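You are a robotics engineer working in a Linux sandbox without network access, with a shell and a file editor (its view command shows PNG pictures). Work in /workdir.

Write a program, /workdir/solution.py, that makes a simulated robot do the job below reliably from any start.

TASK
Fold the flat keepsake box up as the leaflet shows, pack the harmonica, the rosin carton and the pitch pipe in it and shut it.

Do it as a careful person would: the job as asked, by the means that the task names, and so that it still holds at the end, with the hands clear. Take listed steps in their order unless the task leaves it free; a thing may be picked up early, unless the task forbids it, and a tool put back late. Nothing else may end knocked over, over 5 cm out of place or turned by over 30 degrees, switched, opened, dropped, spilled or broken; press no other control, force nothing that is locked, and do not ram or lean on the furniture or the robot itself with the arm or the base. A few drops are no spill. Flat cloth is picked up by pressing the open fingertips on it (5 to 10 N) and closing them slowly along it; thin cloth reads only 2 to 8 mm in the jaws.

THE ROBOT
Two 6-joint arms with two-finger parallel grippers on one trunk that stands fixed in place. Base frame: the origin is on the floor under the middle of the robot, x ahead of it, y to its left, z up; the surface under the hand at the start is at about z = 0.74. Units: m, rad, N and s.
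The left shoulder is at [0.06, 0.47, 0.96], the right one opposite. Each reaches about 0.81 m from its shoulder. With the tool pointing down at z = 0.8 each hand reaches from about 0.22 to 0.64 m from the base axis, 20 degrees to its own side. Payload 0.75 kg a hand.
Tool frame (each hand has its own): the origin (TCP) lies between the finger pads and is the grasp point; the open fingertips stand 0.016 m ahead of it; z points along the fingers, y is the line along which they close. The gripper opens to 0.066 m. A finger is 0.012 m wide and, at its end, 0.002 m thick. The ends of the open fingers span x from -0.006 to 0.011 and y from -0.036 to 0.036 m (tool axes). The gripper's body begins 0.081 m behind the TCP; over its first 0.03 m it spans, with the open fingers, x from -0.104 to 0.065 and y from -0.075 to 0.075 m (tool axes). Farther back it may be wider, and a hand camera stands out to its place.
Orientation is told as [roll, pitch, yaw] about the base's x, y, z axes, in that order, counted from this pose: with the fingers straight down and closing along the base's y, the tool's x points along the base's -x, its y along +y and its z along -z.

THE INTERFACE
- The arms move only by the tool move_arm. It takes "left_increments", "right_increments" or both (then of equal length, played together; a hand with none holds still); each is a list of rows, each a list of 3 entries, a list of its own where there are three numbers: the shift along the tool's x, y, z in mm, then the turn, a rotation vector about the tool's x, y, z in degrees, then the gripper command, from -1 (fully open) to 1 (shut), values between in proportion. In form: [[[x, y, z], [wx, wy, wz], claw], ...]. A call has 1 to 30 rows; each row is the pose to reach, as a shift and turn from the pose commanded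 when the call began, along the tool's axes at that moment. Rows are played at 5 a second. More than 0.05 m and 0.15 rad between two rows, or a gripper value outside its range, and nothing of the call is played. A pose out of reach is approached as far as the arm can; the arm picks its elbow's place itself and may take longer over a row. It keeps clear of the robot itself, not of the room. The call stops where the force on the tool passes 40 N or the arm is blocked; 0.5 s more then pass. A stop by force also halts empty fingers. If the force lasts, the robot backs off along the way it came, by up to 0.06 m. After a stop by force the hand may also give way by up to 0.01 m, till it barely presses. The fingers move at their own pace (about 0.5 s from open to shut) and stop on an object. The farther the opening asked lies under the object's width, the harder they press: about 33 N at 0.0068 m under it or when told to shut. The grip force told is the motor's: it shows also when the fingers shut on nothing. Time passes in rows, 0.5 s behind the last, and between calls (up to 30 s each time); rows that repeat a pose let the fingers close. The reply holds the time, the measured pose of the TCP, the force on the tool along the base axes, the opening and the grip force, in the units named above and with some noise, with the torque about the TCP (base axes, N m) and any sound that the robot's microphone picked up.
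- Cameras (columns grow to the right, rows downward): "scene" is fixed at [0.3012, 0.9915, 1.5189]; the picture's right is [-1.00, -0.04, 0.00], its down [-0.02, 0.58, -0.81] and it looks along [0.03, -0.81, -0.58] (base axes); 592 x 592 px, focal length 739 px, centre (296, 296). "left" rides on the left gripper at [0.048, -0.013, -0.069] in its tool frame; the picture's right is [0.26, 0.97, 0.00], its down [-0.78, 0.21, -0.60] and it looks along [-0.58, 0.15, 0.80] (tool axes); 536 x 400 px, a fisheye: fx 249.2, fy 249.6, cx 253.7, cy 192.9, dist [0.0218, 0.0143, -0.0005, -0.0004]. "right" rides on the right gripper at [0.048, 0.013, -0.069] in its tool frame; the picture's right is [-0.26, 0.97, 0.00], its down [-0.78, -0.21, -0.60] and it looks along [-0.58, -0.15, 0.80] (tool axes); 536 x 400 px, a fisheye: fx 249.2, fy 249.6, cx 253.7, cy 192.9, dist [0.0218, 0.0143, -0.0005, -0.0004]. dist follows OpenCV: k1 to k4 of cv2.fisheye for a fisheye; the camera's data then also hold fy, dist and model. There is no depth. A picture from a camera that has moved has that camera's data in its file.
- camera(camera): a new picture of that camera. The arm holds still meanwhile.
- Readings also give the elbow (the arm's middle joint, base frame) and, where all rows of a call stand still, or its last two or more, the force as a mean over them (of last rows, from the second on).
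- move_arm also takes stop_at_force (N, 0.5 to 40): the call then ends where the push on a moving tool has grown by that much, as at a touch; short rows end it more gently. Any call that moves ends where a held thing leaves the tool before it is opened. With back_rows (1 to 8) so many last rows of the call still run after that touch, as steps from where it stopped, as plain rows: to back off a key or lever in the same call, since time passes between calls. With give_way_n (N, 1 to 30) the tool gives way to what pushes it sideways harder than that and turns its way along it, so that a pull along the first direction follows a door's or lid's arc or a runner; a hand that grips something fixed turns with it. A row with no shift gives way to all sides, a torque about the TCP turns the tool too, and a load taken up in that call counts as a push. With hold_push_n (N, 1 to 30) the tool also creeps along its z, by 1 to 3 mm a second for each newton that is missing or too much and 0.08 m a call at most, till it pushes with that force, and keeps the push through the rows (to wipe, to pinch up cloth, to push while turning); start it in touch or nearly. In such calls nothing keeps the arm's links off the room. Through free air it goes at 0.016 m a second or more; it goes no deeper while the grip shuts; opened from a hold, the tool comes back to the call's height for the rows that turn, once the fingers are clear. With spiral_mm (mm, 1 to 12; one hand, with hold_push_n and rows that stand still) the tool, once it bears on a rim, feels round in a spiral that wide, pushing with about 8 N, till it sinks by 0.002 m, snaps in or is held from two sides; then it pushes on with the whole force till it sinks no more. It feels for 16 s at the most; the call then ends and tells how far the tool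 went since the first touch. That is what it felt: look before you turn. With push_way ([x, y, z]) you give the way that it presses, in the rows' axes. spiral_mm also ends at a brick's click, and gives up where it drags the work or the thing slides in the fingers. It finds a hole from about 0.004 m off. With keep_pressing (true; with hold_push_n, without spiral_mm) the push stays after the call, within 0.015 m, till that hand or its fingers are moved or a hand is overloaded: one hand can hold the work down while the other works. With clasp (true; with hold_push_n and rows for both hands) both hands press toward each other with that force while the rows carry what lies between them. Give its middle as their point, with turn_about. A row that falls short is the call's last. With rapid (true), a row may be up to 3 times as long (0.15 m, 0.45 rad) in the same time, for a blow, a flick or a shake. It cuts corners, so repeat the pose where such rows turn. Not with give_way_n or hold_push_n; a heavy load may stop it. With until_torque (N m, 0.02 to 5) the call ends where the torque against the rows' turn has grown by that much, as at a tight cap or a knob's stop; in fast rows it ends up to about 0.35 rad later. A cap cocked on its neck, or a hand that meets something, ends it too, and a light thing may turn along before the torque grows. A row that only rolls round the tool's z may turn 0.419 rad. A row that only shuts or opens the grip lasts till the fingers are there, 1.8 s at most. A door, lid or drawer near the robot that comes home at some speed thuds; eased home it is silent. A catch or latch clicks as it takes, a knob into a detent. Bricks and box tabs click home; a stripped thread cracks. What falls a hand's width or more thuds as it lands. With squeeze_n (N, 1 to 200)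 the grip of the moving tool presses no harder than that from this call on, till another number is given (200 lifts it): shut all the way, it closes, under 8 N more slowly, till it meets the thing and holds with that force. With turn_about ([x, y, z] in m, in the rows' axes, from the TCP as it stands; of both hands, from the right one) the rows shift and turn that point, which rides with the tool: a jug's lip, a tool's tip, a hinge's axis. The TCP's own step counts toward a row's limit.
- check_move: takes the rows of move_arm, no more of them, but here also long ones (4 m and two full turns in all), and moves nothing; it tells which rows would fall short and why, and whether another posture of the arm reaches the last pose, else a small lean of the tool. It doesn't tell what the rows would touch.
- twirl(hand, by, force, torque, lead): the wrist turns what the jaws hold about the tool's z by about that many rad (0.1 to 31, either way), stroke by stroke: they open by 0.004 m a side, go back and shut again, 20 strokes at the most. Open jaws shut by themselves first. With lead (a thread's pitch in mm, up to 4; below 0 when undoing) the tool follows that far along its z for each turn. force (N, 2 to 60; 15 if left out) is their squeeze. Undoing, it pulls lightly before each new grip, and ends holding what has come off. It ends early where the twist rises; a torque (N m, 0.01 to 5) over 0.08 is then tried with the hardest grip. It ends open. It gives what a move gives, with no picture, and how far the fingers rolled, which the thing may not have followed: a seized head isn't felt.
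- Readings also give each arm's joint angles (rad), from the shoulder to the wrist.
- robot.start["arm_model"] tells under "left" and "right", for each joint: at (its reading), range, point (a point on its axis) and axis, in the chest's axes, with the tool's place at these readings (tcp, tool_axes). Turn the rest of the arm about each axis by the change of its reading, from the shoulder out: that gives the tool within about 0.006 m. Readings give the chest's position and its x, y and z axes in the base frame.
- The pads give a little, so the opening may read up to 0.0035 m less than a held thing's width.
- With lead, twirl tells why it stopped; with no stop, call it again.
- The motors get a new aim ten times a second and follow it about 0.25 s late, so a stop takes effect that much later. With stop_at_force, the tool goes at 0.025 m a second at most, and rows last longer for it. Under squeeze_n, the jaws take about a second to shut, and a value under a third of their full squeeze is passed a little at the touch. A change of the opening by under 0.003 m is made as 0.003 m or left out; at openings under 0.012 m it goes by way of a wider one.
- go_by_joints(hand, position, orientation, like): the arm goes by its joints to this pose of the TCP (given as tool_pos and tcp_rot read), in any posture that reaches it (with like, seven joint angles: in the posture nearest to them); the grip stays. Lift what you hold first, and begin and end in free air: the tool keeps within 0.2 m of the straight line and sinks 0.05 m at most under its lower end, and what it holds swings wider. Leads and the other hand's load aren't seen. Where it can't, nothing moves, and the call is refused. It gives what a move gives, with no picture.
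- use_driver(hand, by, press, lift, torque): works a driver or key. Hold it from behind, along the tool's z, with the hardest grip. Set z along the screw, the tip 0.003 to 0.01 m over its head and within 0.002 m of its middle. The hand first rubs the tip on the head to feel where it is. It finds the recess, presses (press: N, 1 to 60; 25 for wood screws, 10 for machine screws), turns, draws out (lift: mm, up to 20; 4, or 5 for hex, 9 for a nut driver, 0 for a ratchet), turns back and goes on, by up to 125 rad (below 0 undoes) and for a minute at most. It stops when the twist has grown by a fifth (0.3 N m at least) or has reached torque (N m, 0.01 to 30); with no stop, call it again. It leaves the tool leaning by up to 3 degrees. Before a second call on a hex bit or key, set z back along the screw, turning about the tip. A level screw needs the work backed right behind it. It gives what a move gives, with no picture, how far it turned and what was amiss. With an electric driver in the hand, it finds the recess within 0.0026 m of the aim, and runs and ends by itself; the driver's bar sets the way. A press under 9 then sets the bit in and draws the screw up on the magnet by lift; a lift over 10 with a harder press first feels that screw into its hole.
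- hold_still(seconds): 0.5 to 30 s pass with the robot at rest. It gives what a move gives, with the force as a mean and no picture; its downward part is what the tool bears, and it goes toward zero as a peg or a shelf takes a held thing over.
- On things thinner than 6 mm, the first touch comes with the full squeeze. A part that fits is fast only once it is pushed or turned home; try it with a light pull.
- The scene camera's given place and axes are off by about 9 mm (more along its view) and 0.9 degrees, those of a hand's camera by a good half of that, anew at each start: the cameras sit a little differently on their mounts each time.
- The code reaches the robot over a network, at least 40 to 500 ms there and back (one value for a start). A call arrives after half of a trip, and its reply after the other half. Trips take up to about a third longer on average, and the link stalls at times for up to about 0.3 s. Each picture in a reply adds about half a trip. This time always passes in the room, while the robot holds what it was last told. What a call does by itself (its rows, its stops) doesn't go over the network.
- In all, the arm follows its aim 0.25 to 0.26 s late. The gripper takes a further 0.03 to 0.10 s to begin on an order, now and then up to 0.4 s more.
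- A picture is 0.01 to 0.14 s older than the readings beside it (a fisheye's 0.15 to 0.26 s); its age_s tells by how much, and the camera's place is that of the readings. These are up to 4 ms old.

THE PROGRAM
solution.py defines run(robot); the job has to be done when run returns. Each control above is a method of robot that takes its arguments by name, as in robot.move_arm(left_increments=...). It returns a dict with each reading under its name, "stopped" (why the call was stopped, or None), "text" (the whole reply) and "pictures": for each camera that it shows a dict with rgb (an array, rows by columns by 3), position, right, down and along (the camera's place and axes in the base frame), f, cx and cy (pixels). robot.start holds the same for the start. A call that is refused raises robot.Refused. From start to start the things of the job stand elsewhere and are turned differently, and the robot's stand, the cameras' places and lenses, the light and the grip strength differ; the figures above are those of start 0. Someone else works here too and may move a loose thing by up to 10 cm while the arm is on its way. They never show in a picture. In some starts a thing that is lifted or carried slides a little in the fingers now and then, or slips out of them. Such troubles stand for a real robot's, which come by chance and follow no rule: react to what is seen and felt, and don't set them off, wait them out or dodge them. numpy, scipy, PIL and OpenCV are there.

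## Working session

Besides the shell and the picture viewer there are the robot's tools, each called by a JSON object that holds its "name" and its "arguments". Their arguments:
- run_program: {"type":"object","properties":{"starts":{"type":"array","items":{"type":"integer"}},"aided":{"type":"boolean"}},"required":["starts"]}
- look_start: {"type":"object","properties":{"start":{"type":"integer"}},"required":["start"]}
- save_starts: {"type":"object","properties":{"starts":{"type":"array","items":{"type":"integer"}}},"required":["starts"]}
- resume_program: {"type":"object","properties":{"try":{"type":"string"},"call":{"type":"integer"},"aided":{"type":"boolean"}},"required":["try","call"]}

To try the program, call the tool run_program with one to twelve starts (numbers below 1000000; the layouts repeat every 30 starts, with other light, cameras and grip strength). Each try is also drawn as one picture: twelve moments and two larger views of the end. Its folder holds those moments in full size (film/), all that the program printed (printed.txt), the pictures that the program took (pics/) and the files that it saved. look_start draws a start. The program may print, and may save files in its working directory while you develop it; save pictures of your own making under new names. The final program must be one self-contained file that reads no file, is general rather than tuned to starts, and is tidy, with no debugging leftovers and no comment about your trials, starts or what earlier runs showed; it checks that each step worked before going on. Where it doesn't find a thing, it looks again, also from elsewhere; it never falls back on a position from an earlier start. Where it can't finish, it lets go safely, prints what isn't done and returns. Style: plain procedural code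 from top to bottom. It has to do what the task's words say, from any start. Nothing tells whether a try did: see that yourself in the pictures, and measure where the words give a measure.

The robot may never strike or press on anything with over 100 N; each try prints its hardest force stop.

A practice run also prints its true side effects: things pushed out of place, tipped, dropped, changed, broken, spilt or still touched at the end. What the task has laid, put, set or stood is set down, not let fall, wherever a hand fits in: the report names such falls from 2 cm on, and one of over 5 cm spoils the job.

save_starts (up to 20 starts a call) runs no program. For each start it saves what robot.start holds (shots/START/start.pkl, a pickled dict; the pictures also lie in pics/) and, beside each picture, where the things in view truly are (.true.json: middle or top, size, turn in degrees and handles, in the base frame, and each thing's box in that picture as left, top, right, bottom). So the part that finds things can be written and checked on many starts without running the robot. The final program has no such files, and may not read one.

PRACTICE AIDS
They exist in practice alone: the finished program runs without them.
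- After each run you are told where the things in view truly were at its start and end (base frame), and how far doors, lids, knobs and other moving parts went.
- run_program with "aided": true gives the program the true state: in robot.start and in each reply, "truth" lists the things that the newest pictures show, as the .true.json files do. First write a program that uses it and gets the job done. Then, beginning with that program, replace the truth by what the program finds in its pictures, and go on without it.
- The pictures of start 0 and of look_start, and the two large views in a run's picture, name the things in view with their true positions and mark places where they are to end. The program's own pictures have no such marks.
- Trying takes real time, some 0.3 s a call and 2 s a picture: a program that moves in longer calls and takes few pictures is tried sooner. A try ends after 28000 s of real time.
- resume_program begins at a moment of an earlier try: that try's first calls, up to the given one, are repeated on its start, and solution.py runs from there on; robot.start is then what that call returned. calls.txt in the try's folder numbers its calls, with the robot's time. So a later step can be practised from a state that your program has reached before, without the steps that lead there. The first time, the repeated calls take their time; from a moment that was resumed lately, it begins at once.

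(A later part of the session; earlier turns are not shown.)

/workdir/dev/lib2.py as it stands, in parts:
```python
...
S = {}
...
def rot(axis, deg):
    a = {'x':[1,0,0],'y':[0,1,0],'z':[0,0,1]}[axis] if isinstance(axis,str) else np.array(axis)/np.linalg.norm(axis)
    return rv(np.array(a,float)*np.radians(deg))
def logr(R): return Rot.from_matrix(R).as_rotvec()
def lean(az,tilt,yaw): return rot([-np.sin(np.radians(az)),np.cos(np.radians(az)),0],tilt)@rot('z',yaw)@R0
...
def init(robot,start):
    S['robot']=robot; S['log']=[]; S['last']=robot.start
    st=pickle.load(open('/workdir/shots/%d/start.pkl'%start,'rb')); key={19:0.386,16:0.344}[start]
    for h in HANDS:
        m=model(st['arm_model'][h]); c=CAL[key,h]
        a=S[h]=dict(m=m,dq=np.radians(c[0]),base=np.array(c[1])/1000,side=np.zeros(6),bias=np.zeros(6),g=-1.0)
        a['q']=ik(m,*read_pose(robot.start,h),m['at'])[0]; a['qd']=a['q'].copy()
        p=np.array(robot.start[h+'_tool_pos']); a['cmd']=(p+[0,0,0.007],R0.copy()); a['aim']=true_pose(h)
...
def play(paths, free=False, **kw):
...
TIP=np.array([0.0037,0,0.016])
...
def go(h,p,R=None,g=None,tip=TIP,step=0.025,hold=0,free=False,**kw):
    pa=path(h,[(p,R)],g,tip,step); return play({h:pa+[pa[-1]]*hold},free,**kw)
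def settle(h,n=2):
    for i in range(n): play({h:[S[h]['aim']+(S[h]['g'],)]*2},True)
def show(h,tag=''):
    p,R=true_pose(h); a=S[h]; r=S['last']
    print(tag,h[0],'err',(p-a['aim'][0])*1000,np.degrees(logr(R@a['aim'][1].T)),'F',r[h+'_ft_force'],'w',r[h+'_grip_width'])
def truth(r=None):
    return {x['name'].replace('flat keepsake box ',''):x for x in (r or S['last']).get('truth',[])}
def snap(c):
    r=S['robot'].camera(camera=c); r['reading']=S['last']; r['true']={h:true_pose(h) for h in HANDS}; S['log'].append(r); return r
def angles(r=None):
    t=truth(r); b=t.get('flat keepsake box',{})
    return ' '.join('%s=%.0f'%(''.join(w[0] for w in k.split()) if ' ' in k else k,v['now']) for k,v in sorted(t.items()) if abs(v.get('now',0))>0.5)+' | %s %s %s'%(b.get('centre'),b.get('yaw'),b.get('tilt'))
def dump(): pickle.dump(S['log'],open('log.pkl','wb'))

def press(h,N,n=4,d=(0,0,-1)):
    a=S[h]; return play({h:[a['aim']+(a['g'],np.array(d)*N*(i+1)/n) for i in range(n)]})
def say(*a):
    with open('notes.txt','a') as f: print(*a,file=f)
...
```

```bash
cd /workdir; ls; ls dev runs; cat dev/lib2.py; echo ------; cat dev/e4.py
```

```text
dev
pics
runs
shots
solution.py
start0
v
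dev:
avg.npy
calib.py
calres.pkl
dry.py
e1.py
e2.py
e3.py
e4.py
e5.py
finger.py
kin.py
lib0.py
lib1.py
lib2.py
mont.py
outline.py
rect.py

runs:
003_start0
004_start0
005_start19
006_start16
006_start19
007_start19
008_start19
009_start19
010_start19
import numpy as np, cv2, pickle, json, os, time
from scipy.spatial.transform import Rotation as Rot
np.set_printoptions(suppress=True, precision=1, linewidth=200)
R0 = np.diag([-1.0, 1.0, -1.0]); J=[0,1,3,4,5,6]; HANDS=('left','right')
DEAD=np.array([2.0,12.6,7.0,3.0,3.5,3.5])/1000; SAG=np.array([0,35,18,40,10,0])/1000
S = {}
KP=np.array([86,340,290,22,75,20.])
def rv(w):
    t=np.linalg.norm(w)
    if t<1e-12: return np.eye(3)
    k=w/t; K=np.array([[0,-k[2],k[1]],[k[2],0,-k[0]],[-k[1],k[0],0]]); return np.eye(3)+np.sin(t)*K+(1-np.cos(t))*K@K
def rot(axis, deg):
    a = {'x':[1,0,0],'y':[0,1,0],'z':[0,0,1]}[axis] if isinstance(axis,str) else np.array(axis)/np.linalg.norm(axis)
    return rv(np.array(a,float)*np.radians(deg))
def logr(R): return Rot.from_matrix(R).as_rotvec()
def lean(az,tilt,yaw): return rot([-np.sin(np.radians(az)),np.cos(np.radians(az)),0],tilt)@rot('z',yaw)@R0
def model(m):
    o=np.array([0,0,0.96]); ax=np.array(m['axis'])[J]; ax/=np.linalg.norm(ax,axis=1)[:,None]
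    return dict(at=np.array(m['at'])[J],pt=np.array(m['point'])[J]+o,ax=ax,tcp=np.array(m['tcp'])+o,R=Rot.from_matrix(np.array(m['tool_axes']).T).as_matrix(),rng=np.array(m['range'])[J])
def fk(m,q):
    R=np.eye(3); t=np.zeros(3); A=[];P=[]
    for i in range(6):
        A.append(R@m['ax'][i]); P.append(R@m['pt'][i]+t)
        Ri=rv(m['ax'][i]*(q[i]-m['at'][i])); t=t+R@(m['pt'][i]-Ri@m['pt'][i]); R=R@Ri
    p=R@m['tcp']+t; A=np.array(A);P=np.array(P)
    return p,R@m['R'],np.vstack([np.cross(A,p-P).T,A.T])
def ik(m,p,R,q):
    q=np.array(q,float)
    for i in range(40):
        pp,RR,Jc=fk(m,q); e=np.r_[p-pp,logr(R@RR.T)]
        if np.abs(e).max()<1e-5: break
        d=np.linalg.solve(Jc.T@Jc+1e-6*np.eye(6),Jc.T@e); q+=d*min(1,0.3/np.abs(d).max())
    return q,np.abs(e).max()<1e-4 and (q>m['rng'][:,0]+0.03).all() and (q<m['rng'][:,1]-0.03).all() and q[2]>0.4
def read_pose(r, h): return np.array(r[h+'_tool_pos'],float), Rot.from_euler('xyz', r[h+'_tcp_rot']).as_matrix() @ R0
CAL={(0.386,'right'):([-0.7,-0.3,0.2,3.8,-1.3,-2.2],[1,-5.9,-1.9],-0.7),(0.386,'left'):([-2.3,-0.3,-0.1,5.7,0.3,0.8],[-5,0,0.1],-0.8),
     (0.344,'right'):([0.5,-0.4,0.4,-0.3,-1.4,-0.6],[-0.3,-2.7,-3.1],-0.6),(0.344,'left'):([-0.3,0.3,-0.1,0.7,0.1,0.2],[-1.3,0.3,2.2],-0.2)}
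def init(robot,start):
    S['robot']=robot; S['log']=[]; S['last']=robot.start
    st=pickle.load(open('/workdir/shots/%d/start.pkl'%start,'rb')); key={19:0.386,16:0.344}[start]
    for h in HANDS:
        m=model(st['arm_model'][h]); c=CAL[key,h]
        a=S[h]=dict(m=m,dq=np.radians(c[0]),base=np.array(c[1])/1000,side=np.zeros(6),bias=np.zeros(6),g=-1.0)
        a['q']=ik(m,*read_pose(robot.start,h),m['at'])[0]; a['qd']=a['q'].copy()
        p=np.array(robot.start[h+'_tool_pos']); a['cmd']=(p+[0,0,0.007],R0.copy()); a['aim']=true_pose(h)
def true_pose(h):
    a=S[h]; p,R,_=fk(a['m'],a['q']+a['dq']); return p+a['base'],R
def interp(a,b,t): return a[0]+(b[0]-a[0])*t, rv(logr(b[1]@a[1].T)*t)@a[1]
def play(paths, free=False, **kw):
    n=max(len(v) for v in paths.values()); plan={}
    for h,v in paths.items():
        a=S[h]; out=[]; q=a['qd']; side=a['side'].copy(); last=a['cmd']
        for row in list(v)+[v[-1]]*(n-len(v)):
            p,R,g=row[:3]; F=np.array(row[3] if len(row)>3 else [0,0,0.])
            qn,ok=ik(a['m'],p-a['base'],R,q+a['dq']); qn=qn-a['dq']
            if not ok: raise Exception('unreachable %s %s %s'%(h,p*1000,qn))
            side=np.clip(side+(qn-q)/0.0007,-1,1); q=qn
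            Jc=fk(a['m'],q)[2]; e=(Jc[:3].T@F+Jc[3:].T@np.cross(R@TIP,F))/KP
            side=np.clip(side+(e-a.get('e',0*e))/0.002,-1,1); a['e']=e
            pc,Rc,_=fk(a['m'],q+e+side*DEAD+SAG*Jc[2]+a['bias']); out.append((pc,Rc,g,q,side,(p,R)))
        plan[h]=out
    for i in range(0,n,30):
        args={}
        for h,v in plan.items():
            p0,Rr=S[h]['cmd']
            args[h+'_increments']=[[(Rr.T@(x[0]-p0)*1000).tolist(), np.degrees(logr(Rr.T@x[1])).tolist(), float(x[2])] for x in v[i:i+30]]
        r=S['robot'].move_arm(**args,**kw); S['last']=r
        for h in HANDS: S[h]['q']=ik(S[h]['m'],*read_pose(r,h),np.array(r[h+'_joint angles'])[J])[0]
        for h,v in plan.items():
            x=v[i:i+30][-1]; S[h].update(cmd=x[:2],g=x[2],qd=x[3],side=x[4],aim=x[5])
        if r['stopped']:
            print('STOPPED',r['stopped'])
            for h in plan: S[h].update(cmd=read_pose(r,h),qd=S[h]['q'].copy(),aim=true_pose(h))
            break
    if 'sound' in r['text']: print([l for l in r['text'].split('\n') if 'sound' in l])
    if free:
        for h in plan:
            a=S[h]; a['bias']+=np.where(abs(a['side'])>0.99,a['qd']-a['q'],0)*0.8; a['qd']=a['q'].copy()
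    return r
def line(a,b,g,step=0.025,turn=0.1):
    n=int(np.ceil(max(np.linalg.norm(b[0]-a[0])/step, np.linalg.norm(logr(b[1]@a[1].T))/turn,1)))
    return [interp(a,b,(i+1)/n)+(g,) for i in range(n)]
TIP=np.array([0.0037,0,0.016])
def path(h,ways,g=None,tip=TIP,step=0.025):
    a=S[h]; cur=(a['aim'][0]+a['aim'][1]@tip,a['aim'][1]); out=[]; g=a['g'] if g is None else g
    for w in ways:
        nxt=(np.array(w[0],float),cur[1] if w[1] is None else w[1]); g=w[2] if len(w)>2 else g
        out+=line(cur,nxt,g,step); cur=nxt
    return [(p-R@tip,R,g) for p,R,g in out]
def go(h,p,R=None,g=None,tip=TIP,step=0.025,hold=0,free=False,**kw):
    pa=path(h,[(p,R)],g,tip,step); return play({h:pa+[pa[-1]]*hold},free,**kw)
def settle(h,n=2):
    for i in range(n): play({h:[S[h]['aim']+(S[h]['g'],)]*2},True)
def show(h,tag=''):
    p,R=true_pose(h); a=S[h]; r=S['last']
    print(tag,h[0],'err',(p-a['aim'][0])*1000,np.degrees(logr(R@a['aim'][1].T)),'F',r[h+'_ft_force'],'w',r[h+'_grip_width'])
def truth(r=None):
    return {x['name'].replace('flat keepsake box ',''):x for x in (r or S['last']).get('truth',[])}
def snap(c):
    r=S['robot'].camera(camera=c); r['reading']=S['last']; r['true']={h:true_pose(h) for h in HANDS}; S['log'].append(r); return r
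def angles(r=None):
    t=truth(r); b=t.get('flat keepsake box',{})
    return ' '.join('%s=%.0f'%(''.join(w[0] for w in k.split()) if ' ' in k else k,v['now']) for k,v in sorted(t.items()) if abs(v.get('now',0))>0.5)+' | %s %s %s'%(b.get('centre'),b.get('yaw'),b.get('tilt'))
def dump(): pickle.dump(S['log'],open('log.pkl','wb'))

def press(h,N,n=4,d=(0,0,-1)):
    a=S[h]; return play({h:[a['aim']+(a['g'],np.array(d)*N*(i+1)/n) for i in range(n)]})
def say(*a):
    with open('notes.txt','a') as f: print(*a,file=f)
def tippos(h,tip=TIP): p,R=true_pose(h); return p+R@tip
------
def run(robot):
    init(robot,19)
    b=truth()['flat keepsake box']; c=np.array(b['centre']); th=b['yaw']-180; c[2]=0.74
    B=lambda u,v,z: c+rot('z',th)@[u,v,z]
    near=np.array([0.0037,0.033,0.016]); RR=rot('y',-22)@lean(-90+th,8,90+th)
    go('right',B(-0.152,-0.05,0.1),RR,tip=near,free=True)
    go('left',B(0.0,0.07,0.03),lean(110,30,-90),g=1,free=True); settle('left',1)
    go('left',B(0.0,0.07,0.004),step=0.008); p0=true_pose('left')[0]; press('left',16); show('left')
    r=snap('right'); print(angles(r)); c=c+(true_pose('left')[0]-p0)*[1,1,0]
    go('right',B(-0.152,-0.05,0.01),tip=near,free=True); settle('right',1); show('right')
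    go('right',B(-0.152,-0.05,0.001),tip=near,step=0.004); show('right'); snap('right')
    go('right',B(-0.143,-0.05,0.001),tip=near,step=0.003); show('right'); print(angles(snap('right')))
    def row(a,N):
        a=np.radians(a); return (B(-0.0915-0.0515*np.cos(a),-0.05,0.001+0.0515*np.sin(a))-RR@near,RR,-1,N*np.array([np.cos(a),0,-np.sin(a)]))
    play({'right':[row(0,1),row(0,2),row(0,3),row(0,4)]}); show('right')
    for a in range(2,40,3):
        r=play({'right':[row(a-2,4),row(a-1,4),row(a,4)]}); print(a,((tippos('right',near)-c)*1000),angles(r))
        if a in (8,14,20,32): print(angles(snap('right')))
    go('right',B(-0.16,-0.05,0.03),tip=near,step=0.006); print(angles(snap('right')))
    dump()
```

{"name": "run_program", "arguments": {"starts": [19], "aided": true}}

```text
start 19: the program ran to its end; ended at 40 s after 32 calls; force stops 0; side effects: flat box is still touched; picture: runs/011_start19/film.png
truly, at the start (base frame, m): flat keepsake box middle [0.386, -0.026, 0.741], turned 179.0 degrees; harmonica middle [0.341, 0.387, 0.749], turned -59.0 degrees; flat keepsake box inside top [0.386, -0.027, 0.743], turned 179.0 degrees; rosin carton middle [0.276, 0.246, 0.749], turned -162.0 degrees; pitch pipe middle [0.443, 0.278, 0.748], turned 76.0 degrees; flat keepsake box right side middle [0.269, -0.023, 0.741], turned to 0.0 degrees (shut 90.0, open 0.0); flat keepsake box right front ear middle [0.272, 0.1, 0.741], turned to -0.0 degrees (shut 90.0, open 0.0); flat keepsake box front wall middle [0.389, 0.097, 0.741], turned to -0.0 degrees (shut 90.0, open 0.0); flat keepsake box wall top middle [0.39, 0.125, 0.741], turned to -0.0 degrees (shut 90.0, open 0.0); flat keepsake box inner wall middle [0.39, 0.154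, 0.741], turned to 0.0 degrees (shut 90.0, open 0.0); flat keepsake box right back ear middle [0.266, -0.144, 0.741], turned to 0.0 degrees (shut 90.0, open 0.0); flat keepsake box back wall middle [0.383, -0.148, 0.741], turned to -0.0 degrees (shut 90.0, open 0.0); flat keepsake box left side middle [0.503, -0.029, 0.741], turned to 0.0 degrees (shut 90.0, open 0.0); flat keepsake box left front ear middle [0.506, 0.094, 0.741], turned to -0.0 degrees (shut 90.0, open 0.0); flat keepsake box left back ear middle [0.5, -0.15, 0.741], turned to 0.0 degrees (shut 90.0, open 0.0); flat keepsake box right lid wing middle [0.272, -0.265, 0.741], turned to 0.0 degrees (shut 90.0, open 0.0)
truly, at the end (base frame, m): flat keepsake box middle [0.387, -0.027, 0.741], turned 178.0 degrees; harmonica middle [0.341, 0.387, 0.749], turned -59.0 degrees; flat keepsake box inside top [0.387, -0.029, 0.743], turned 178.0 degrees; rosin carton middle [0.276, 0.246, 0.749], turned -162.0 degrees; pitch pipe middle [0.443, 0.278, 0.748], turned 76.0 degrees; flat keepsake box front wall middle [0.391, 0.095, 0.742], turned to 0.0 degrees (shut 90.0, open 0.0); flat keepsake box wall top middle [0.392, 0.124, 0.742], turned to -0.0 degrees (shut 90.0, open 0.0); flat keepsake box right side middle [0.27, -0.024, 0.742], turned to 0.0 degrees (shut 90.0, open 0.0); flat keepsake box inner wall middle [0.392, 0.152, 0.742], turned to -0.0 degrees (shut 90.0, open 0.0); flat keepsake box right back ear middle [0.267, -0.145, 0.742], turned to 0.0 degrees (shut 90.0, open 0.0); flat keepsake box right front ear middle [0.274, 0.099, 0.742], turned to 0.0 degrees (shut 90.0, open 0.0); flat keepsake box left front ear middle [0.508, 0.092, 0.742], turned to 0.0 degrees (shut 90.0, open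 0.0); flat keepsake box left side middle [0.504, -0.031, 0.742], turned to 0.0 degrees (shut 90.0, open 0.0); flat keepsake box back wall middle [0.384, -0.149, 0.741], turned to -0.0 degrees (shut 90.0, open 0.0); flat keepsake box right lid wing middle [0.273, -0.267, 0.742], turned to 0.0 degrees (shut 90.0, open 0.0); flat keepsake box left back ear middle [0.501, -0.152, 0.742], turned to 0.0 degrees (shut 90.0, open 0.0)
truly, parts that move: flat keepsake box right side turns from 90 (shut) to 0 (open) degrees: 0 at the start, 0 to 0 on the way, 0 at the end; flat keepsake box right front ear turns from 90 (shut) to 0 (open) degrees: -0 at the start, -0 to -0 on the way, 0 at the end; flat keepsake box front wall turns from 90 (shut) to 0 (open) degrees: -0 at the start, -0 to -0 on the way, 0 at the end; flat keepsake box wall top turns from 90 (shut) to 0 (open) degrees: -0 at the start, -0 to -0 on the way, -0 at the end; flat keepsake box inner wall turns from 90 (shut) to 0 (open) degrees: 0 at the start, 0 to 0 on the way, -0 at the end; flat keepsake box right back ear turns from 90 (shut) to 0 (open) degrees: 0 at the start, 0 to 0 on the way, 0 at the end; flat keepsake box back wall turns from 90 (shut) to 0 (open) degrees: -0 at the start, -0 to -0 on the way, -0 at the end; flat keepsake box left side turns from 90 (shut) to 0 (open) degrees: 0 at the start, 0 to 0 on the way, 0 at the end
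 l err [ 2.2 -1.8  2.2] [-0.1 -0.8 -0.7] F [3.1, -2.6, 16.6] w 0.0
 | [0.387, -0.028, 0.741] 178.0 0
 r err [ 1.  -1.2 20. ] [-0.1 -0.1 -0.1] F [0.3, 1.5, 4.5] w 0.066
 r err [ 0.9 -1.3 28.9] [-0.1 -0.1 -0.1] F [0.2, 0.5, 3.7] w 0.066
 r err [ 0.4 -3.5 27. ] [-0.3  0.1 -0.2] F [-3.3, -7.8, 4.5] w 0.066
 | [0.387, -0.027, 0.741] 178.0 0
 r err [11.4 -4.8 29.5] [-0.5 -0.9  0. ] F [-1.0, -4.3, 1.1] w 0.066
2 [-131.9  -52.4   31. ]  | [0.387, -0.027, 0.741] 178.0 0
5 [-132.1  -52.3   33.3]  | [0.387, -0.027, 0.741] 178.0 0
8 [-130.1  -51.2   37.1]  | [0.387, -0.027, 0.741] 178.0 0
 | [0.387, -0.027, 0.741] 178.0 0
11 [-130.2  -51.4   39.5]  | [0.387, -0.027, 0.741] 178.0 0
14 [-130.5  -51.8   41.6]  | [0.387, -0.027, 0.741] 178.0 0
 | [0.387, -0.027, 0.741] 178.0 0
17 [-129.3  -52.8   43. ]  | [0.387, -0.027, 0.741] 178.0 0
20 [-129.3  -51.3   45.5]  | [0.387, -0.027, 0.741] 178.0 0
 | [0.387, -0.027, 0.741] 178.0 0
23 [-128.1  -51.2   47.5]  | [0.387, -0.027, 0.741] 178.0 0
26 [-127.5  -51.6   50.6]  | [0.387, -0.027, 0.741] 178.0 0
29 [-126.3  -50.8   53.1]  | [0.387, -0.027, 0.741] 178.0 0
32 [-124.7  -50.7   54.8]  | [0.387, -0.027, 0.741] 178.0 0
 | [0.387, -0.027, 0.741] 178.0 0
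35 [-122.9  -51.4   57.6]  | [0.387, -0.027, 0.741] 178.0 0
38 [-121.8  -51.3   59.6]  | [0.387, -0.027, 0.741] 178.0 0
 | [0.387, -0.027, 0.741] 178.0 0
```

View /workdir/start0/pics/000_scene.png

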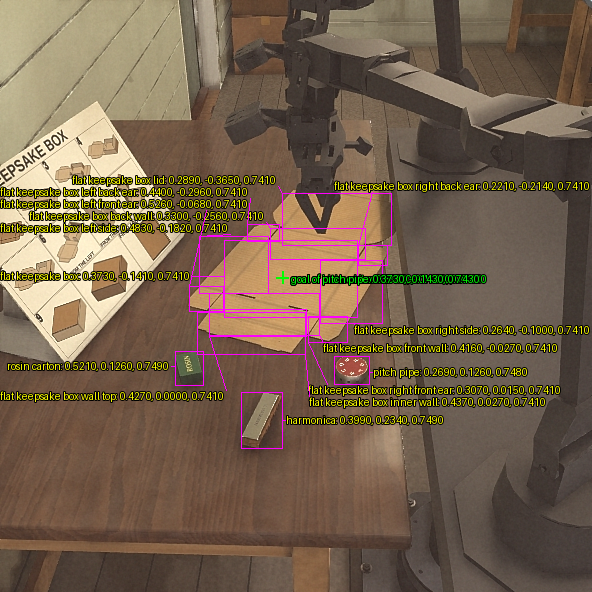

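View /workdir/runs/011_start19/film.png

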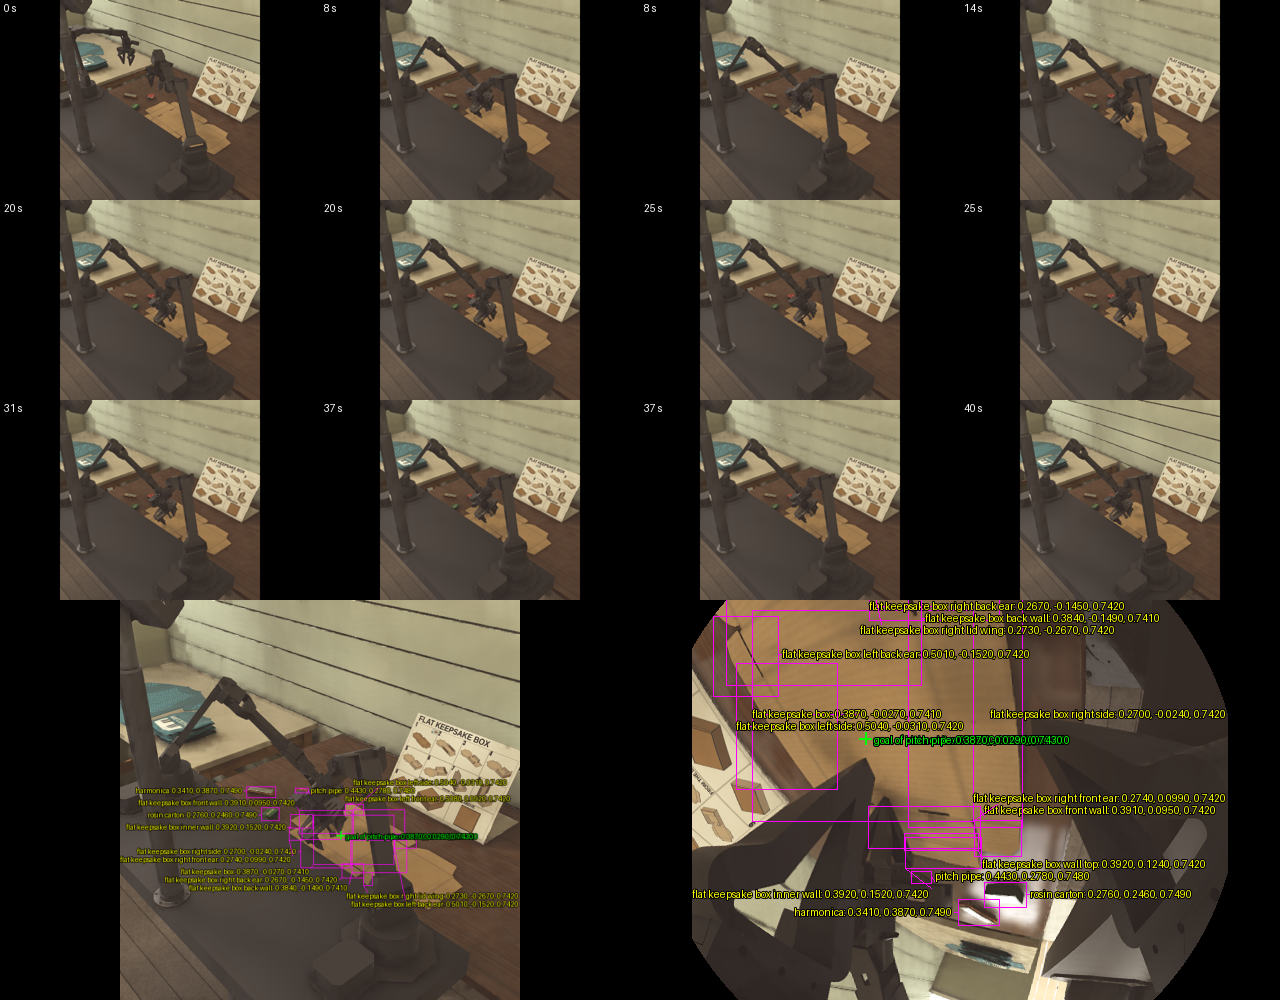

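```bash
cd /workdir; cut -c1-250 runs/011_start19/calls.txt | head -40; python3 -c "
import pickle
L=pickle.load(open('runs/011_start19/log.pkl','rb'))
for r in L[:3]: print(r['reading']['text']); print('---')
"
```

```text
1 3.9 s move_arm
2 8.2 s move_arm
3 9.3 s move_arm
4 10.9 s move_arm
5 12.4 s move_arm
6 12.7 s camera
7 14.4 s move_arm
8 15.3 s move_arm
9 16.3 s move_arm
10 16.5 s camera
11 17.9 s move_arm
12 18.1 s camera
13 19.8 s move_arm
14 21.1 s move_arm
15 22.4 s move_arm
16 23.8 s move_arm
17 24.0 s camera
18 25.4 s move_arm
19 26.7 s move_arm
20 26.9 s camera
21 28.3 s move_arm
22 29.6 s move_arm
23 29.8 s camera
24 31.3 s move_arm
25 32.6 s move_arm
26 33.9 s move_arm
27 35.2 s move_arm
28 35.6 s camera
29 37.0 s move_arm
30 38.3 s move_arm
31 40.0 s move_arm
32 40.3 s camera
clock: 12.4
left_tool_pos: [0.3764, 0.0397, 0.7564]
left_tcp_rot: [0.267, -0.432, -1.787]
left_ft_force: [3.1, -2.6, 16.6]
left_wrist_torque: [-0.2, -0.14, 0.11]
left_grip_width: 0.0
left_finger_force: 25.3
left_joint angles: [0.878, 0.698, 0.0, 1.698, 0.543, 0.309, -1.333]
left_elbow: [0.2121, 0.2871, 1.152]
right_tool_pos: [0.26, -0.0674, 0.8746]
right_tcp_rot: [-0.434, -0.115, 1.627]
right_ft_force: [2.2, 8.2, -3.7]
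right_wrist_torque: [-0.14, 0.06, -0.14]
right_grip_width: 0.066
right_finger_force: 0.1
right_joint angles: [1.271, 0.314, 0.0, 1.868, -0.541, 0.77, 0.026]
right_elbow: [0.1042, -0.3269, 1.227]
left joints allow a turn about the tool's z of: [1.745, -4.363]
chest position: [-0.0002, -0.0002, 0.9599]
chest axes: [[1.0, 0.0, 0.0001], [0.0, 1.0, 0.0002], [-0.0001, -0.0002, 1.0]]
---
clock: 16.3
left_tool_pos: [0.3764, 0.0398, 0.7563]
left_tcp_rot: [0.267, -0.432, -1.787]
left_ft_force: [3.8, -2.7, 17.4]
left_wrist_torque: [-0.17, -0.11, 0.08]
left_grip_width: 0.0
left_finger_force: 24.7
left_joint angles: [0.878, 0.698, 0.0, 1.696, 0.543, 0.309, -1.335]
left_elbow: [0.2121, 0.2871, 1.152]
right_tool_pos: [0.2605, -0.0685, 0.8007]
right_tcp_rot: [-0.431, -0.112, 1.627]
right_ft_force: [0.2, 0.5, 3.7]
right_wrist_torque: [-0.26, -0.02, -0.19]
right_grip_width: 0.066
right_finger_force: 0.0
right_joint angles: [1.267, 0.473, 0.0, 1.916, -0.679, 0.602, 0.201]
right_elbow: [0.1169, -0.289, 1.2]
right hand out of reach, approached as far as the arm can: row 1 (row 1: the arm would meet the robot's body; short by 0.02 m and 0.017 rad)
right joints allow a turn about the tool's z of: [2.443, -0.175]
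chest position: [-0.0002, -0.0002, 0.9599]
chest axes: [[1.0, 0.0, 0.0001], [0.0, 1.0, 0.0001], [-0.0001, -0.0001, 1.0]]
---
clock: 17.9
left_tool_pos: [0.3764, 0.0398, 0.7563]
left_tcp_rot: [0.265, -0.433, -1.788]
left_ft_force: [2.6, -3.4, 17.6]
left_wrist_torque: [-0.15, -0.12, 0.12]
left_grip_width: 0.0
left_finger_force: 24.6
left_joint angles: [0.878, 0.698, 0.0, 1.696, 0.543, 0.309, -1.335]
left_elbow: [0.2121, 0.2871, 1.152]
right_tool_pos: [0.2689, -0.071, 0.7987]
right_tcp_rot: [-0.426, -0.107, 1.624]
right_ft_force: [-3.3, -7.8, 4.5]
right_wrist_torque: [-0.28, -0.09, -0.09]
right_grip_width: 0.066
right_finger_force: 0.2
right_joint angles: [1.243, 0.48, 0.0, 1.908, -0.665, 0.597, 0.168]
right_elbow: [0.122, -0.2891, 1.1978]
right joints allow a turn about the tool's z of: [2.793, -2.967]
chest position: [-0.0002, -0.0002, 0.9599]
chest axes: [[1.0, 0.0, 0.0002], [0.0, 1.0, 0.0001], [-0.0002, -0.0001, 1.0]]
---
```

```bash
cd /workdir; cat dev/dry.py; cat > dev/e6.py <<'EOF'
def chk(h,poses,tip=TIP):
    p0,Rr=S[h]['cmd']
    rows=[[(Rr.T@(np.array(p)-R@tip-p0)*1000).tolist(), np.degrees(logr(Rr.T@R)).tolist(), -1.0] for p,R in poses]
    try: r=S['robot'].check_move(**{h+'_increments':rows})
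    except Exception as e: return 'EXC '+str(e)
    return r['text']
def run(robot):
    init(robot,19)
    b=truth()['flat keepsake box']; c=np.array(b['centre']); th=b['yaw']-180; c[2]=0.74
    B=lambda u,v,z: c+rot('z',th)@[u,v,z]
    for y in (-0.05,-0.25):
      for az,tilt,yaw in [(0,0,0),(0,0,90),(0,0,179),(180,20,90),(180,20,0),(-90,30,90),(0,20,90),(180,40,90)]:
        for z in (0.74,0.80):
            if y<-0.1 and z>0.75: continue
            t=chk('right',[((0.36-0.008*i,y,z),lean(az,tilt,yaw)) for i in range(30)],np.array([0,0,0.016]))
            say(y,az,tilt,yaw,z,t)
    inner=np.array([0.0085,0.033,0.016])
    def RR(t): return rot('z',th)@rot('y',t)@lean(-90,25,90)
    go('right',B(0.082,-0.03,0.1),RR(3),tip=inner,free=True)
    go('right',B(0.082,-0.03,0.015),tip=inner,free=True); settle('right',1); show('right')
    go('right',B(0.082,-0.03,0.003),tip=inner,step=0.004); press('right',10); show('right'); print(angles(snap('right')))
    F=np.array([0,0,-10.])
    a=S['right']; r=play({'right':[a['aim']+(1,F)]*4},squeeze_n=5); show('right'); print(r['right_finger_force'],angles(r)); print(angles(snap('right')))
    for t in range(1,-16,-2):
        w=S['last']['right_grip_width']; tp=np.array([0.0085,w/2,0.016])
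        r=play({'right':[(B(0.083,-0.03,0.003)-RR(tt)@tp,RR(tt),1,F) for tt in (t+1,t)]}); show('right',t); print(r['right_finger_force'],angles(r))
        if t in (-3,-9,-15): print(angles(snap('right')))
    a=S['right']; r=play({'right':[a['aim']+(-1,F)]*4}); print(angles(snap('right')))
    go('right',B(0.082,-0.03,0.06),tip=inner); print(angles(snap('right')))
    dump()
EOF
cat dev/lib2.py dev/e6.py > solution.py; python3 dev/dry.py 19 | tail -5
```

```text
import sys,pickle,json,runpy,os,copy
import numpy as np
from scipy.spatial.transform import Rotation as Rot
sys.path.insert(0,'/workdir/dev'); import lib2 as L
n=int(sys.argv[1]); st=pickle.load(open(f'/workdir/shots/{n}/start.pkl','rb'))
st['truth']=list({t['name']:t for c in ('scene','left','right') for t in json.load(open(f'/workdir/shots/{n}/pics/000_{c}.true.json'))['things']}.values())
class Robot:
    class Refused(Exception): pass
    start=st
    def __init__(s):
        s.r=dict(st); s.cmd={h:(np.array(st[h+'_tool_pos'])+[0,0,0.007],L.R0) for h in L.HANDS}; s.m={h:L.model(st['arm_model'][h]) for h in L.HANDS}; s.q={h:s.m[h]['at'] for h in L.HANDS}; s.n=0
    def move_arm(s,**k):
        s.r=dict(s.r); s.n+=1
        for h in L.HANDS:
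            rows=k.get(h+'_increments')
            if not rows: continue
            p0,R0=s.cmd[h]; prev=s.cmd[h]; assert len(rows)<=30
            for d,w,g in rows:
                cur=(p0+R0@np.array(d)/1000,R0@L.rv(np.radians(w)))
                assert np.linalg.norm(cur[0]-prev[0])<0.05 and np.linalg.norm(L.logr(cur[1]@prev[1].T))<0.15 and -1<=g<=1,('row too long',h,cur[0]-prev[0])
                prev=cur; qc=L.ik(s.m[h],*cur,s.q[h])[0]; qc=qc-L.SAG*L.fk(s.m[h],qc)[2][2]; s.q[h]=np.clip(s.q[h],qc-L.DEAD,qc+L.DEAD)
            s.cmd[h]=cur; p,R,_=L.fk(s.m[h],s.q[h]); s.r[h+'_tool_pos']=list(p); s.r[h+'_tcp_rot']=list(Rot.from_matrix(R@L.R0).as_euler('xyz')); s.r[h+'_joint angles']=list(np.insert(s.q[h],2,0)); s.r[h+'_grip_width']=(1-g)*0.033
        return s.r
    def camera(s,camera): return dict(s.r)
    def hold_still(s,seconds): return dict(s.r)
os.makedirs('/tmp/dry',exist_ok=True); os.chdir('/tmp/dry')
import io,contextlib
r=Robot()
with contextlib.redirect_stdout(io.StringIO()): runpy.run_path('/workdir/solution.py')['run'](r)
print('dry ok',r.n,'moves')
dry ok 17 moves
```

{"name": "run_program", "arguments": {"starts": [19], "aided": true}}

```text
start 19: the program ran to its end; ended at 39 s after 48 calls; force stops 0; side effects: none; picture: runs/012_start19/film.png
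truly, at the start (base frame, m): flat keepsake box middle [0.386, -0.026, 0.741], turned 179.0 degrees; harmonica middle [0.341, 0.387, 0.749], turned -59.0 degrees; flat keepsake box inside top [0.386, -0.027, 0.743], turned 179.0 degrees; rosin carton middle [0.276, 0.246, 0.749], turned -162.0 degrees; pitch pipe middle [0.443, 0.278, 0.748], turned 76.0 degrees; flat keepsake box right side middle [0.269, -0.023, 0.741], turned to 0.0 degrees (shut 90.0, open 0.0); flat keepsake box right front ear middle [0.272, 0.1, 0.741], turned to -0.0 degrees (shut 90.0, open 0.0); flat keepsake box front wall middle [0.389, 0.097, 0.741], turned to -0.0 degrees (shut 90.0, open 0.0); flat keepsake box wall top middle [0.39, 0.125, 0.741], turned to -0.0 degrees (shut 90.0, open 0.0); flat keepsake box inner wall middle [0.39, 0.154, 0.741], turned to 0.0 degrees (shut 90.0, open 0.0); flat keepsake box right back ear middle [0.266, -0.144, 0.741], turned to 0.0 degrees (shut 90.0, open 0.0); flat keepsake box back wall middle [0.383, -0.148, 0.741], turned to -0.0 degrees (shut 90.0, open 0.0); flat keepsake box left side middle [0.503, -0.029, 0.741], turned to 0.0 degrees (shut 90.0, open 0.0); flat keepsake box left front ear middle [0.506, 0.094, 0.741], turned to -0.0 degrees (shut 90.0, open 0.0); flat keepsake box left back ear middle [0.5, -0.15, 0.741], turned to 0.0 degrees (shut 90.0, open 0.0); flat keepsake box right lid wing middle [0.272, -0.265, 0.741], turned to 0.0 degrees (shut 90.0, open 0.0)
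truly, at the end (base frame, m): flat keepsake box middle [0.364, -0.03, 0.742], turned 177.0 degrees; harmonica middle [0.341, 0.387, 0.749], turned -59.0 degrees; flat keepsake box inside top [0.364, -0.032, 0.743], turned 177.0 degrees; rosin carton middle [0.276, 0.246, 0.749], turned -162.0 degrees; pitch pipe middle [0.443, 0.278, 0.748], turned 76.0 degrees; flat keepsake box left side middle [0.481, -0.035, 0.742], turned to 1.0 degrees (shut 90.0, open 0.0); flat keepsake box left back ear middle [0.476, -0.157, 0.742], turned to 0.0 degrees (shut 90.0, open 0.0); flat keepsake box left front ear middle [0.487, 0.087, 0.742], turned to 0.0 degrees (shut 90.0, open 0.0); flat keepsake box back wall middle [0.359, -0.152, 0.741], turned to -0.0 degrees (shut 90.0, open 0.0); flat keepsake box front wall middle [0.37, 0.092, 0.742], turned to 0.0 degrees (shut 90.0, open 0.0); flat keepsake box wall top middle [0.371, 0.121, 0.742], turned to -0.0 degrees (shut 90.0, open 0.0); flat keepsake box left lid wing middle [0.461, -0.277, 0.742], turned to 0.0 degrees (shut 90.0, open 0.0); flat keepsake box inner wall middle [0.372, 0.149, 0.742], turned to -0.0 degrees (shut 90.0, open 0.0); box leaflet middle [0.759, -0.119, 0.873], turned -92.0 degrees; flat keepsake box right side middle [0.247, -0.025, 0.742], turned to 0.0 degrees (shut 90.0, open 0.0); flat keepsake box lid middle [0.354, -0.269, 0.741], turned to 0.0 degrees (shut 90.0, open 0.0)
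truly, parts that move: flat keepsake box right side turns from 90 (shut) to 0 (open) degrees: 0 at the start, 0 to 0 on the way, 0 at the end; flat keepsake box right front ear turns from 90 (shut) to 0 (open) degrees: -0 at the start, -0 to -0 on the way, -0 at the end; flat keepsake box front wall turns from 90 (shut) to 0 (open) degrees: -0 at the start, -0 to -0 on the way, 0 at the end; flat keepsake box wall top turns from 90 (shut) to 0 (open) degrees: -0 at the start, -0 to -0 on the way, -0 at the end; flat keepsake box inner wall turns from 90 (shut) to 0 (open) degrees: 0 at the start, 0 to 0 on the way, -0 at the end; flat keepsake box right back ear turns from 90 (shut) to 0 (open) degrees: 0 at the start, 0 to 0 on the way, 0 at the end; flat keepsake box back wall turns from 90 (shut) to 0 (open) degrees: -0 at the start, -0 to -0 on the way, -0 at the end; flat keepsake box left side turns from 90 (shut) to 0 (open) degrees: 0 at the start, 0 to 2.6 on the way, 1 at the end
 r err [-1.5 -1.4 -4.1] [-0.2  0.2 -0. ] F [14.9, 11.8, -6.0] w 0.066
 r err [ 0.7 -1.7 -0.6] [-0.3 -0.5  0.5] F [6.3, 5.6, 10.3] w 0.066
 | [0.386, -0.026, 0.741] 179.0 0
 r err [-0.3 -2.1 -0.7] [-0.6 -0.3  0.6] F [1.9, 1.8, 10.5] w 0.0592
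5.5  | [0.387, -0.026, 0.741] 178.0 0
 | [0.387, -0.026, 0.741] 178.0 0
1 r err [ 1.1 -4.3 -0.4] [-0.7 -0.5  0.1] F [2.8, 2.8, 2.3] w 0.056
4.2 ls=3 | [0.385, -0.027, 0.741] 178.0 0
-1 r err [-0.9 -5.1 -1.2] [-1.  -0.2  0.3] F [9.6, 6.0, 3.8] w 0.0428
0.0 ls=1 | [0.384, -0.027, 0.741] 178.0 0
-3 r err [-0.7 -5.3 -1.6] [-0.9 -0.2  0.4] F [9.4, 7.3, 2.0] w 0.0246
0.8 ls=1 | [0.386, -0.027, 0.741] 178.0 0
ls=1 | [0.387, -0.027, 0.741] 178.0 0
-5 r err [-0.1 -5.4 -2.1] [-0.9 -0.2  0.6] F [12.2, 9.4, 1.0] w 0.0
19.7 ls=1 | [0.391, -0.026, 0.741] 177.0 0
-7 r err [ 4.6 -8.1 -1.1] [-0.7 -0.2  0.2] F [11.8, 7.4, -0.8] w 0.0
19.1 ls=1 | [0.384, -0.028, 0.741] 177.0 0
-9 r err [ 4.5 -8.1 -1. ] [-0.6  0.2 -0. ] F [9.4, 6.5, 2.0] w 0.0
19.5 ls=1 | [0.384, -0.028, 0.741] 177.0 0
ls=1 | [0.384, -0.028, 0.741] 177.0 0
-11 r err [ 4.1 -8.5 -1.1] [-0.5  0.1 -0. ] F [11.5, 7.9, 0.3] w 0.0
19.5 ls=1 | [0.384, -0.028, 0.741] 177.0 0
-13 r err [ 4.1 -8.3 -1.1] [-0.5  0.2 -0.3] F [11.7, 6.9, -0.8] w 0.0
19.6 ls=1 | [0.384, -0.028, 0.741] 177.0 0
-15 r err [ 3.3 -8.6 -1. ] [-0.6  0.1 -0. ] F [9.8, 6.3, 0.4] w 0.0
18.9 ls=1 | [0.383, -0.029, 0.741] 177.0 0
ls=1 | [0.383, -0.029, 0.741] 177.0 0
ls=1 | [0.366, -0.03, 0.741] 177.0 0
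ls=1 | [0.364, -0.03, 0.742] 177.0 0
```

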